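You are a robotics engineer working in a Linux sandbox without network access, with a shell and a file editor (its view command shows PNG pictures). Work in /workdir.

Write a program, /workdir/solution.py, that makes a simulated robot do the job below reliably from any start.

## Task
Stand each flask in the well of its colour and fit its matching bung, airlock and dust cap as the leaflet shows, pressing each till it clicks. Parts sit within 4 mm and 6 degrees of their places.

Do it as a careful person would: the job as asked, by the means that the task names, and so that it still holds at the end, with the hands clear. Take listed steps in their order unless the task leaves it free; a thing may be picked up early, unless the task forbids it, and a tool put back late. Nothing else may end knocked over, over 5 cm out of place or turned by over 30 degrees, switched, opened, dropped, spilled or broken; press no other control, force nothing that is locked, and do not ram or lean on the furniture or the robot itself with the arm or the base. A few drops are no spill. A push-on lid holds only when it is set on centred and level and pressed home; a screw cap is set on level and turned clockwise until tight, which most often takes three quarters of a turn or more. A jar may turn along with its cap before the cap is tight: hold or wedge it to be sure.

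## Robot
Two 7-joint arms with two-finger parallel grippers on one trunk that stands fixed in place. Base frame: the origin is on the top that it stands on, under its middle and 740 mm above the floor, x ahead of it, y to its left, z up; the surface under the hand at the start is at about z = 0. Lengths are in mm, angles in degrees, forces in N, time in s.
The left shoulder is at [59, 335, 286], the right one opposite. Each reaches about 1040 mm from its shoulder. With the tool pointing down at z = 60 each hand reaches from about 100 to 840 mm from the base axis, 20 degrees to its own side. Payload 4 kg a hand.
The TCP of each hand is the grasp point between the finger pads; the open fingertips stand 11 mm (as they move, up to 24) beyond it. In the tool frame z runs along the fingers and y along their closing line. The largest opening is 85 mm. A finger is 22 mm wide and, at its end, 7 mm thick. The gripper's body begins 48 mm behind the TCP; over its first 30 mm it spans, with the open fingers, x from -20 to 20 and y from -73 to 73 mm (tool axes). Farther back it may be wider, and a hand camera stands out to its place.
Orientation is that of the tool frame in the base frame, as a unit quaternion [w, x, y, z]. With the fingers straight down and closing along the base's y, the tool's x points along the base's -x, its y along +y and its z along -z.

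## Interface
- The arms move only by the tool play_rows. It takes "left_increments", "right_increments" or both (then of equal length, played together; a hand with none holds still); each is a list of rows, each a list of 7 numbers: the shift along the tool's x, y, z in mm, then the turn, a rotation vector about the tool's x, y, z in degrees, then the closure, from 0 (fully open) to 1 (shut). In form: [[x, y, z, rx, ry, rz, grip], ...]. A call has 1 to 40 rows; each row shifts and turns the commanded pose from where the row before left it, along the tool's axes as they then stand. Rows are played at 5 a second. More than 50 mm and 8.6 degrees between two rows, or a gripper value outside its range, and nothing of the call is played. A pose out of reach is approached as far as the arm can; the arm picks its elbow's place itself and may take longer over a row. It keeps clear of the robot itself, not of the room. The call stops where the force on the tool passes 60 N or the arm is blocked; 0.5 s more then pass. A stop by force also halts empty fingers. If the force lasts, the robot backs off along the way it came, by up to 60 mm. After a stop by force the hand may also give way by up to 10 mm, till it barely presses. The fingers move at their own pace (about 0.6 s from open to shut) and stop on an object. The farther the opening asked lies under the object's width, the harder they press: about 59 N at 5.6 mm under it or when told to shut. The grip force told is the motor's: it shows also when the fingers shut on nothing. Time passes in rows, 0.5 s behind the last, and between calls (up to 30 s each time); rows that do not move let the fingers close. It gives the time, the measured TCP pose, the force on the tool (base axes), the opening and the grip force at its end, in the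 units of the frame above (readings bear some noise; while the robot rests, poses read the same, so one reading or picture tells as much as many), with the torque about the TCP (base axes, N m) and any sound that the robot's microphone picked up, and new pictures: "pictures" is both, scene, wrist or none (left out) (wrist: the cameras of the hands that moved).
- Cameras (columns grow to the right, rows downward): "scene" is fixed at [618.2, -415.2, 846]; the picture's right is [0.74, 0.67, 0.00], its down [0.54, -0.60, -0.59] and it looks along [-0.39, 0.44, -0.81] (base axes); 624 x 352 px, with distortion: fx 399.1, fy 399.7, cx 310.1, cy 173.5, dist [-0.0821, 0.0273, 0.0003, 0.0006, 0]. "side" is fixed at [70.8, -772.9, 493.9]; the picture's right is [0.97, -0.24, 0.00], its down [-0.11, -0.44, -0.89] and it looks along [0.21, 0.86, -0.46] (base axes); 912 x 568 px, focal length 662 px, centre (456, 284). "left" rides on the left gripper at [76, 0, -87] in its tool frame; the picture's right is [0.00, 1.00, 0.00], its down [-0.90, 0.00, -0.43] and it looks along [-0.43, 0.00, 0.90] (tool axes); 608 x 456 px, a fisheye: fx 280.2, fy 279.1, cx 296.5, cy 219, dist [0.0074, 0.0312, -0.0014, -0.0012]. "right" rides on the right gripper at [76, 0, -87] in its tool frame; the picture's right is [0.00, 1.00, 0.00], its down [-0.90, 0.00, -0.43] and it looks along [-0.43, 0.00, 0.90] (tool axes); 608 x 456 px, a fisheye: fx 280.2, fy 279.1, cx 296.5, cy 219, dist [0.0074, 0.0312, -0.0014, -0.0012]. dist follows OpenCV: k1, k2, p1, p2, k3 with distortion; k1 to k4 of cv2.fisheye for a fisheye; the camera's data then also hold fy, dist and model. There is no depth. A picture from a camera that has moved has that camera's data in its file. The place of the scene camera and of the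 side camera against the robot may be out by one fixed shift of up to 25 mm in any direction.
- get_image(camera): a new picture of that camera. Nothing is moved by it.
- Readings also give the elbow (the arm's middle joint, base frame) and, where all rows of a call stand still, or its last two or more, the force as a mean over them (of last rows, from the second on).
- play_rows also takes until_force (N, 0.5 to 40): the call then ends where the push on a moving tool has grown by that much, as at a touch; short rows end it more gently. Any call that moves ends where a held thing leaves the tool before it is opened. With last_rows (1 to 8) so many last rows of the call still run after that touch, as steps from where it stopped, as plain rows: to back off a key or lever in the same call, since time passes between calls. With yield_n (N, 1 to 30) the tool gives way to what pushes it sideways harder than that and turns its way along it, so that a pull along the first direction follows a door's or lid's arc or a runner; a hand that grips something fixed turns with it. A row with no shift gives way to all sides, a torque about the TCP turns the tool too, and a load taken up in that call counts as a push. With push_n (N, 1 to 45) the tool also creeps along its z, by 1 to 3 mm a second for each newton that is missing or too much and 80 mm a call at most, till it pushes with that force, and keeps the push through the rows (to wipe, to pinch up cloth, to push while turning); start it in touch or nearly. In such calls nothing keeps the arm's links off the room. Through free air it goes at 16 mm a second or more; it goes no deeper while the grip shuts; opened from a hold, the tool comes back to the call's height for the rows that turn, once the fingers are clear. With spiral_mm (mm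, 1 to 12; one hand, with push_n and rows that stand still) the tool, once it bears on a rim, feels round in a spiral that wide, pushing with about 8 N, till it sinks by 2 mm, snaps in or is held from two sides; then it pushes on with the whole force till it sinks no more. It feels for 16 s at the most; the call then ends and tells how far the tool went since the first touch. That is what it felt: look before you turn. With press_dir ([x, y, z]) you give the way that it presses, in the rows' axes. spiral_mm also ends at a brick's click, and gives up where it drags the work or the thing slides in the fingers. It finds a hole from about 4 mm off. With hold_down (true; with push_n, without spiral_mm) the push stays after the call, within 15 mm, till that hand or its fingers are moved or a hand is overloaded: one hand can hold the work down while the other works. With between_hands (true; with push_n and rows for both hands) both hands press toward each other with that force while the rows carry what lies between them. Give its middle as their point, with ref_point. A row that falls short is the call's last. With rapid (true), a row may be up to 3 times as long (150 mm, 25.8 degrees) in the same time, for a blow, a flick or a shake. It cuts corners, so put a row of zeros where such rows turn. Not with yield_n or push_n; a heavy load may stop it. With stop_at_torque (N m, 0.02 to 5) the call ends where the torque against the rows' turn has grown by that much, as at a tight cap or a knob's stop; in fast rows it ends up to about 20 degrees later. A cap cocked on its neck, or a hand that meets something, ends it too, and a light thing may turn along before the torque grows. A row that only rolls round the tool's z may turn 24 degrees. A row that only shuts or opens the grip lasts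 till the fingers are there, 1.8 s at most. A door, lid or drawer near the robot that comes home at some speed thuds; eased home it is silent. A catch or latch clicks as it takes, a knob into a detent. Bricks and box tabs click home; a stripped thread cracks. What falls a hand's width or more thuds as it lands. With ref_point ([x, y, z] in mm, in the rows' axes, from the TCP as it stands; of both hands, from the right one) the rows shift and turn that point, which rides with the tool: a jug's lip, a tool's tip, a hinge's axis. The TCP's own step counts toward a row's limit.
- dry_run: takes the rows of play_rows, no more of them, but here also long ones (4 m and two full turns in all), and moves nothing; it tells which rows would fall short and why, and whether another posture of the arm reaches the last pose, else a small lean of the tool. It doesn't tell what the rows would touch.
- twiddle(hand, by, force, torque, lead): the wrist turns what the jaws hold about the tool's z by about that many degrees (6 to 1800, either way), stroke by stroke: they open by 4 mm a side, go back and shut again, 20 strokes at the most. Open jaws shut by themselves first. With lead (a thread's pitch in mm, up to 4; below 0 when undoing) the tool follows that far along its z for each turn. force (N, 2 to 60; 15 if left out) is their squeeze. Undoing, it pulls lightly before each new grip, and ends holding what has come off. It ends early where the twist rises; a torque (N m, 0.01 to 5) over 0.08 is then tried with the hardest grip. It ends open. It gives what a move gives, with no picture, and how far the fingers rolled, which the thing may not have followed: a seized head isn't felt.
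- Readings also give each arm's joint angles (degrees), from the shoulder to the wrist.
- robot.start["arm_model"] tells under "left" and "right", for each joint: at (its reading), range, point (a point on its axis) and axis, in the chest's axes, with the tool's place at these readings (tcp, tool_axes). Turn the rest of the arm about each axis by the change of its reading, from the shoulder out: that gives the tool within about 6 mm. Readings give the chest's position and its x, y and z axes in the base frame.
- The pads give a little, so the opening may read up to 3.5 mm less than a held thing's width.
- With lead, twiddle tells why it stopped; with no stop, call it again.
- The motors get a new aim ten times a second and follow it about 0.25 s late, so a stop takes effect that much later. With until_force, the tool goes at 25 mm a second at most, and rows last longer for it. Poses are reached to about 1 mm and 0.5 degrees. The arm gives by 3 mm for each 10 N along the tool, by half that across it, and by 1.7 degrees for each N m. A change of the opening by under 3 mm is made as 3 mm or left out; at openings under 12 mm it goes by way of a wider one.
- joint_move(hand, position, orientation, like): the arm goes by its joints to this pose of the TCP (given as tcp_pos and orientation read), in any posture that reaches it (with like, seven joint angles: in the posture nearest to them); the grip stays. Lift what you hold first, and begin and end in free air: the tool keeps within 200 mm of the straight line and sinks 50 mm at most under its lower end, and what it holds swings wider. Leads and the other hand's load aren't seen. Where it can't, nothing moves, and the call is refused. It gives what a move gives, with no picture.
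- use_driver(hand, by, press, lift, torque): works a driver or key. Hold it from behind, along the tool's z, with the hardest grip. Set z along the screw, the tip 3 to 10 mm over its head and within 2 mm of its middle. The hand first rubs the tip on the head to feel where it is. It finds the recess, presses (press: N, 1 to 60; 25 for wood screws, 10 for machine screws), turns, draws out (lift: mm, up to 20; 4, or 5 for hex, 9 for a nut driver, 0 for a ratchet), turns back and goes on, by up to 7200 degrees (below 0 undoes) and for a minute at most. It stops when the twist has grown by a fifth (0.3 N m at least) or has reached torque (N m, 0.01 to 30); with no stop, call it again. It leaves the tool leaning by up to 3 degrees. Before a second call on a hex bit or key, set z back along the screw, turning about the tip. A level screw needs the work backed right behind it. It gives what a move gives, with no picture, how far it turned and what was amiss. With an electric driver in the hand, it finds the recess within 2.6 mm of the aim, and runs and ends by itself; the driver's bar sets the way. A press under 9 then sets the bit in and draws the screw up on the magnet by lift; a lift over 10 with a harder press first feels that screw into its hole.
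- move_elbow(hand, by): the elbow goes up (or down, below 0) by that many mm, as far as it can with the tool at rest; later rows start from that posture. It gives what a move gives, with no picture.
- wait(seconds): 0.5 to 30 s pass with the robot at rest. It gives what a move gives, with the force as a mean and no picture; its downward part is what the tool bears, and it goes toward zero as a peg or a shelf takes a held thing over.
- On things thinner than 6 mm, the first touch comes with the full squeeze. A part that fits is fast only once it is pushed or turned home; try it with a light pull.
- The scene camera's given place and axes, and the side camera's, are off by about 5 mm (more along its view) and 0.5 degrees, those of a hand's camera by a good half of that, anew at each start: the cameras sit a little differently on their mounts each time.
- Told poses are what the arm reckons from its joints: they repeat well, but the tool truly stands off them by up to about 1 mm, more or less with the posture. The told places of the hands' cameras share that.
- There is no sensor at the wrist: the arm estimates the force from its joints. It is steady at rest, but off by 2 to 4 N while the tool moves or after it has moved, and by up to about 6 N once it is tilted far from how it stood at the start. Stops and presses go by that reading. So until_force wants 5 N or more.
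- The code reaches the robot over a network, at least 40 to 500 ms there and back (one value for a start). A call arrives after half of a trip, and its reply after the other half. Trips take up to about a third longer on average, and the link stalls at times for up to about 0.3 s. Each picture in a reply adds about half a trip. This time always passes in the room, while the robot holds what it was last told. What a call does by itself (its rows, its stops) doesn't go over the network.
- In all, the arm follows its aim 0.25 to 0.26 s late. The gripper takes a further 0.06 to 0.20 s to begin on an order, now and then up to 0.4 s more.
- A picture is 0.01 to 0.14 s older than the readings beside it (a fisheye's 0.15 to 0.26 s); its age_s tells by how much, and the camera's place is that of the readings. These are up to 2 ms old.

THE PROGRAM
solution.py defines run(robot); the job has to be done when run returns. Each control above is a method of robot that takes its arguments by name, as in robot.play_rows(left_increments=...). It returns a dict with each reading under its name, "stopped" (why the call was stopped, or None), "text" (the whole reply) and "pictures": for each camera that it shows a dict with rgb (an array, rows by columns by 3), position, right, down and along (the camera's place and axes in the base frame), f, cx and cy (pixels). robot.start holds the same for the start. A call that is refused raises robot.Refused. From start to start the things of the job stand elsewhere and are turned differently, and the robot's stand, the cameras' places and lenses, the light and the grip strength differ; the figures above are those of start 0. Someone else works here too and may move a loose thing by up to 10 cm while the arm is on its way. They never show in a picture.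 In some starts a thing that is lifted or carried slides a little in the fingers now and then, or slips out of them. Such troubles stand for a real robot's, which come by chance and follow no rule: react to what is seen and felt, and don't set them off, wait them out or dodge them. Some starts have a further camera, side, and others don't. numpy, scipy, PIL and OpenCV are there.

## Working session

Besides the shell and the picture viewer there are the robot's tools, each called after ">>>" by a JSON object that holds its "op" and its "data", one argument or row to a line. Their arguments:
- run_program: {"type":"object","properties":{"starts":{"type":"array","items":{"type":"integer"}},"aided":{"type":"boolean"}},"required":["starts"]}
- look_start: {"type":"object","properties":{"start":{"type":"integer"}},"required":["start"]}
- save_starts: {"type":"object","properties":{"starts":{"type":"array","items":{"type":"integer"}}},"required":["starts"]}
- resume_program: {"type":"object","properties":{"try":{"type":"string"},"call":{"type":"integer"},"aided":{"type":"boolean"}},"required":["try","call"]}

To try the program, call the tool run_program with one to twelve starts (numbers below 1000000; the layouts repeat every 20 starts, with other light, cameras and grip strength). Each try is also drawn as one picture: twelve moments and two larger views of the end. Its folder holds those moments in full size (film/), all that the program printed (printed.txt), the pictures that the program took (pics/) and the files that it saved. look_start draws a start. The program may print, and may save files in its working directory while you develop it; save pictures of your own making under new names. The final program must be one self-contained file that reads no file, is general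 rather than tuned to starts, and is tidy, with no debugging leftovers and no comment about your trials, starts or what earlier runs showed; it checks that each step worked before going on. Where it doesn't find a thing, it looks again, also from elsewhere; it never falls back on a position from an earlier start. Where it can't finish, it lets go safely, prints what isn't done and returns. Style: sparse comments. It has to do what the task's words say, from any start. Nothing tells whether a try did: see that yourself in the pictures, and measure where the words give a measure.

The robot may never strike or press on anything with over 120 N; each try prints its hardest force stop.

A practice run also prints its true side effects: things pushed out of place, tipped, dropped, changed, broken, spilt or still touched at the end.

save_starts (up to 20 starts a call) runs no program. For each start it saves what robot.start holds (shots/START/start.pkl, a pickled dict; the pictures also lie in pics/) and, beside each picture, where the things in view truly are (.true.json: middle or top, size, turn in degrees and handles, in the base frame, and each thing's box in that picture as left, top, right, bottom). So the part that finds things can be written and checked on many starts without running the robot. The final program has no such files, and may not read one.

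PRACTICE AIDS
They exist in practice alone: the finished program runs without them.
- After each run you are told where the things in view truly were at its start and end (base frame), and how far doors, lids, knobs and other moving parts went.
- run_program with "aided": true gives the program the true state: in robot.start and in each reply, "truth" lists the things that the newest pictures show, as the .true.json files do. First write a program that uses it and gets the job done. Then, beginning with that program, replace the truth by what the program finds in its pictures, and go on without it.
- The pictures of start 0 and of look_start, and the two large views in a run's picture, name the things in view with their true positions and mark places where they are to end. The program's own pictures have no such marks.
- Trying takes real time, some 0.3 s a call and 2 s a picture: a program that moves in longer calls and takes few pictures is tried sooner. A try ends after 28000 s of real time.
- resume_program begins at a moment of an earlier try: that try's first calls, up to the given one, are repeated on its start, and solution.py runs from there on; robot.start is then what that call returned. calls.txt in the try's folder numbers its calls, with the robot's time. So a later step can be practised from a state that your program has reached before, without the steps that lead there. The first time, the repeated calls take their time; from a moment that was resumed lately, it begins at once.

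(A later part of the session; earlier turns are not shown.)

>>> {"op": "run_program", "data": {
  "starts": [26,39],
  "aided": true
}}

```text
start 26: the program crashed; ended at 3283 s after 2340 calls; force stops 0; side effects: none; picture: runs/016_start26/film.png
truly, at the start (base frame, mm): slate flask stand middle [340.0, 10.0, 27.0], turned -90.0 degrees; ginger flask middle [231.0, 314.0, 70.0], turned 56.0 degrees; nettle flask middle [390.0, 306.0, 70.0], turned -54.0 degrees; bramble flask middle [337.0, 208.0, 70.0], turned 170.0 degrees; rubber bung middle [73.0, -210.0, 14.0], turned -156.0 degrees; airlock middle [484.0, -18.0, 15.0], turned -27.0 degrees; dust cap middle [127.0, -83.0, 7.0], turned 18.0 degrees; rubber bung middle [240.0, 185.0, 23.0], turned -54.0 degrees; airlock middle [418.0, -295.0, 24.0], turned 95.0 degrees; dust cap middle [240.0, -270.0, 16.0], turned -123.0 degrees; rubber bung middle [158.0, 59.0, 14.0], turned 31.0 degrees; airlock middle [330.0, -317.0, 15.0], turned 158.0 degrees; dust cap middle [258.0, -69.0, 16.0], turned 178.0 degrees; airlock leaflet middle [615.0, 46.0, 133.0], turned -94.0 degrees; airlock parts board middle [305.0, 10.0, 13.0], turned -90.0 degrees; teal t-shirt middle [308.0, -539.0, 35.0], its own corners (two of the hem, then the upper outer ends) [[333.0, -599.0, 1.0], [286.0, -548.0, 1.0], [319.0, -433.0, 1.0], [348.0, -515.0, 1.0]], the middle of its top edge [330.0, -523.0, 77.0], 17% lying open
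truly, at the end (base frame, mm): slate flask stand middle [340.0, 10.0, 27.0], turned -90.0 degrees; ginger flask middle [340.0, 97.0, 88.0], turned 57.0 degrees; nettle flask middle [340.0, 9.0, 88.0], turned -102.0 degrees; bramble flask middle [339.0, -79.0, 88.0], turned 115.0 degrees; rubber bung middle [73.0, -211.0, 14.0], turned -155.0 degrees; airlock middle [484.0, -18.0, 15.0], turned -27.0 degrees; dust cap middle [127.0, -83.0, 7.0], turned 18.0 degrees; rubber bung middle [239.0, 185.0, 23.0], turned -55.0 degrees; airlock middle [418.0, -295.0, 24.0], turned 95.0 degrees; dust cap middle [240.0, -270.0, 16.0], turned -123.0 degrees; rubber bung middle [160.0, 57.0, 14.0], turned 27.0 degrees; airlock middle [330.0, -317.0, 15.0], turned 158.0 degrees; dust cap middle [258.0, -69.0, 16.0], turned 178.0 degrees
] < 0)], near * [1, 1, 0] + 25 * UP, 330, 4)
  File "solution.py", line 1452, in look_at
    self.go(hand, posture)
    ~~~~~~~^^^^^^^^^^^^^^^
  File "solution.py", line 1419, in go
    hand.travel(posture, self.scene.solids())
    ~~~~~~~~~~~^^^^^^^^^^^^^^^^^^^^^^^^^^^^^^
  File "solution.py", line 1379, in travel
    self.hop(via)
    ~~~~~~~~^^^^^
  File "solution.py", line 1372, in hop
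    self.hop(posture)
    ~~~~~~~~^^^^^^^^^
  File "solution.py", line 1372, in hop
    self.hop(posture)
    ~~~~~~~~^^^^^^^^^
  File "solution.py", line 1372, in hop
    self.hop(posture)
    ~~~~~~~~^^^^^^^^^
  [Previous line repeated 975 more times]
  File "solution.py", line 1371, in hop
    self.hop((start + posture) / 2)
    ~~~~~~~~^^^^^^^^^^^^^^^^^^^^^^^
  File "solution.py", line 1358, in hop
    self.link.call("joint_move", hand=self.name, position=track[-1].tolist(), like=posture.tolist(),
    ~~~~~~~~~~~~~~^^^^^^^^^^^^^^^^^^^^^^^^^^^^^^^^^^^^^^^^^^^^^^^^^^^^^^^^^^^^^^^^^^^^^^^^^^^^^^^^^^
                   orientation=np.roll(Rotation.from_matrix(rots[-1]).as_quat(), 1).tolist())
                   ^^^^^^^^^^^^^^^^^^^^^^^^^^^^^^^^^^^^^^^^^^^^^^^^^^^^^^^^^^^^^^^^^^^^^^^^^^
  File "solution.py", line 1726, in g
    r=f(self,*a,**k)
  File "solution.py", line 1242, in call
    reply = getattr(self.robot, control)(**arguments)
    ~~~~~~~~~^^^^^^^^^^^^^^^^^^^^^^^^^^^^^^^^^^^^^^^^^^^^^^^^^^^^^^^^^^^^^^^^^^^^^^^^^^^^^^^^^^^^
    for chunk in iterable:
                 ^^^^^^^^
    yield from _iterencode_dict(o, _current_indent_level)
    yield from chunks
    yield from chunks
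    yield buf + _floatstr(value)
                ~~~~~~~~~^^^^^^^
RecursionError: maximum recursion depth exceeded

start 39: the program crashed; ended at 3385 s after 2004 calls; force stops 0; side effects: none; picture: runs/016_start39/film.png
truly, at the start (base frame, mm): slate flask stand middle [346.0, 121.0, 27.0], turned -91.0 degrees; ginger flask middle [254.0, 415.0, 70.0], turned -97.0 degrees; nettle flask middle [223.0, 240.0, 70.0], turned 60.0 degrees; bramble flask middle [403.0, 324.0, 70.0], turned -35.0 degrees; rubber bung middle [208.0, 68.0, 23.0], turned -101.0 degrees; airlock middle [354.0, -36.0, 37.0], turned -170.0 degrees; dust cap middle [220.0, -57.0, 16.0], turned -91.0 degrees; rubber bung middle [303.0, 325.0, 23.0], turned 100.0 degrees; airlock middle [428.0, -139.0, 24.0], turned 178.0 degrees; dust cap middle [227.0, 150.0, 16.0], turned 162.0 degrees; rubber bung middle [190.0, 320.0, 23.0], turned -24.0 degrees; airlock middle [353.0, -225.0, 15.0], turned -95.0 degrees; dust cap middle [106.0, 60.0, 7.0], turned 29.0 degrees; airlock leaflet middle [607.0, 62.0, 133.0], turned -93.0 degrees; airlock parts board middle [311.0, 121.0, 13.0], turned -91.0 degrees
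truly, at the end (base frame, mm): slate flask stand middle [346.0, 121.0, 27.0], turned -91.0 degrees; ginger flask middle [254.0, 415.0, 70.0], turned -97.0 degrees; nettle flask middle [223.0, 240.0, 70.0], turned 60.0 degrees; bramble flask middle [403.0, 324.0, 70.0], turned -35.0 degrees; rubber bung middle [208.0, 68.0, 23.0], turned -101.0 degrees; airlock middle [354.0, -36.0, 37.0], turned -170.0 degrees; dust cap middle [220.0, -57.0, 16.0], turned -91.0 degrees; rubber bung middle [303.0, 325.0, 23.0], turned 100.0 degrees; airlock middle [428.0, -139.0, 24.0], turned 178.0 degrees; dust cap middle [227.0, 150.0, 16.0], turned 162.0 degrees; rubber bung middle [190.0, 320.0, 23.0], turned -24.0 degrees; airlock middle [353.0, -225.0, 15.0], turned -95.0 degrees; dust cap middle [106.0, 60.0, 7.0], turned 29.0 degrees; teal t-shirt middle [309.0, -439.0, 35.0], its own corners (two of the hem, then the upper outer ends) [[333.0, -499.0, 1.0], [286.0, -448.0, 1.0], [319.0, -333.0, 1.0], [348.0, -415.0, 1.0]], the middle of its top edge [330.0, -423.0, 77.0], 17% lying open; airlock parts board middle [311.0, 121.0, 13.0], turned -91.0 degrees
ion.py", line 1726, in g
    r=f(self,*a,**k)
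  File "solution.py", line 1434, in survey
    self.go(hand, posture)
    ~~~~~~~^^^^^^^^^^^^^^^
  File "solution.py", line 1419, in go
    hand.travel(posture, self.scene.solids())
    ~~~~~~~~~~~^^^^^^^^^^^^^^^^^^^^^^^^^^^^^^
  File "solution.py", line 1379, in travel
    self.hop(via)
    ~~~~~~~~^^^^^
  File "solution.py", line 1372, in hop
    self.hop(posture)
    ~~~~~~~~^^^^^^^^^
  File "solution.py", line 1372, in hop
    self.hop(posture)
    ~~~~~~~~^^^^^^^^^
  File "solution.py", line 1372, in hop
    self.hop(posture)
    ~~~~~~~~^^^^^^^^^
  [Previous line repeated 974 more times]
  File "solution.py", line 1371, in hop
    self.hop((start + posture) / 2)
    ~~~~~~~~^^^^^^^^^^^^^^^^^^^^^^^
  File "solution.py", line 1358, in hop
    self.link.call("joint_move", hand=self.name, position=track[-1].tolist(), like=posture.tolist(),
    ~~~~~~~~~~~~~~^^^^^^^^^^^^^^^^^^^^^^^^^^^^^^^^^^^^^^^^^^^^^^^^^^^^^^^^^^^^^^^^^^^^^^^^^^^^^^^^^^
                   orientation=np.roll(Rotation.from_matrix(rots[-1]).as_quat(), 1).tolist())
                   ^^^^^^^^^^^^^^^^^^^^^^^^^^^^^^^^^^^^^^^^^^^^^^^^^^^^^^^^^^^^^^^^^^^^^^^^^^
  File "solution.py", line 1726, in g
    r=f(self,*a,**k)
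  File "solution.py", line 1242, in call
    reply = getattr(self.robot, control)(**arguments)
    ~~~~~~~~~^^^^^^^^^^^^^^^^^^^^^^^^^^^^^^^^^^^^^^^^^^^^^^^^^^^^^^^^^^^^^^^^^^^^^^^^^^^^^^^^^^^^
    for chunk in iterable:
                 ^^^^^^^^
    yield from _iterencode_dict(o, _current_indent_level)
    yield from chunks
    yield from chunks
    yield buf + _floatstr(value)
                ~~~~~~~~~^^^^^^^
RecursionError: maximum recursion depth exceeded
```

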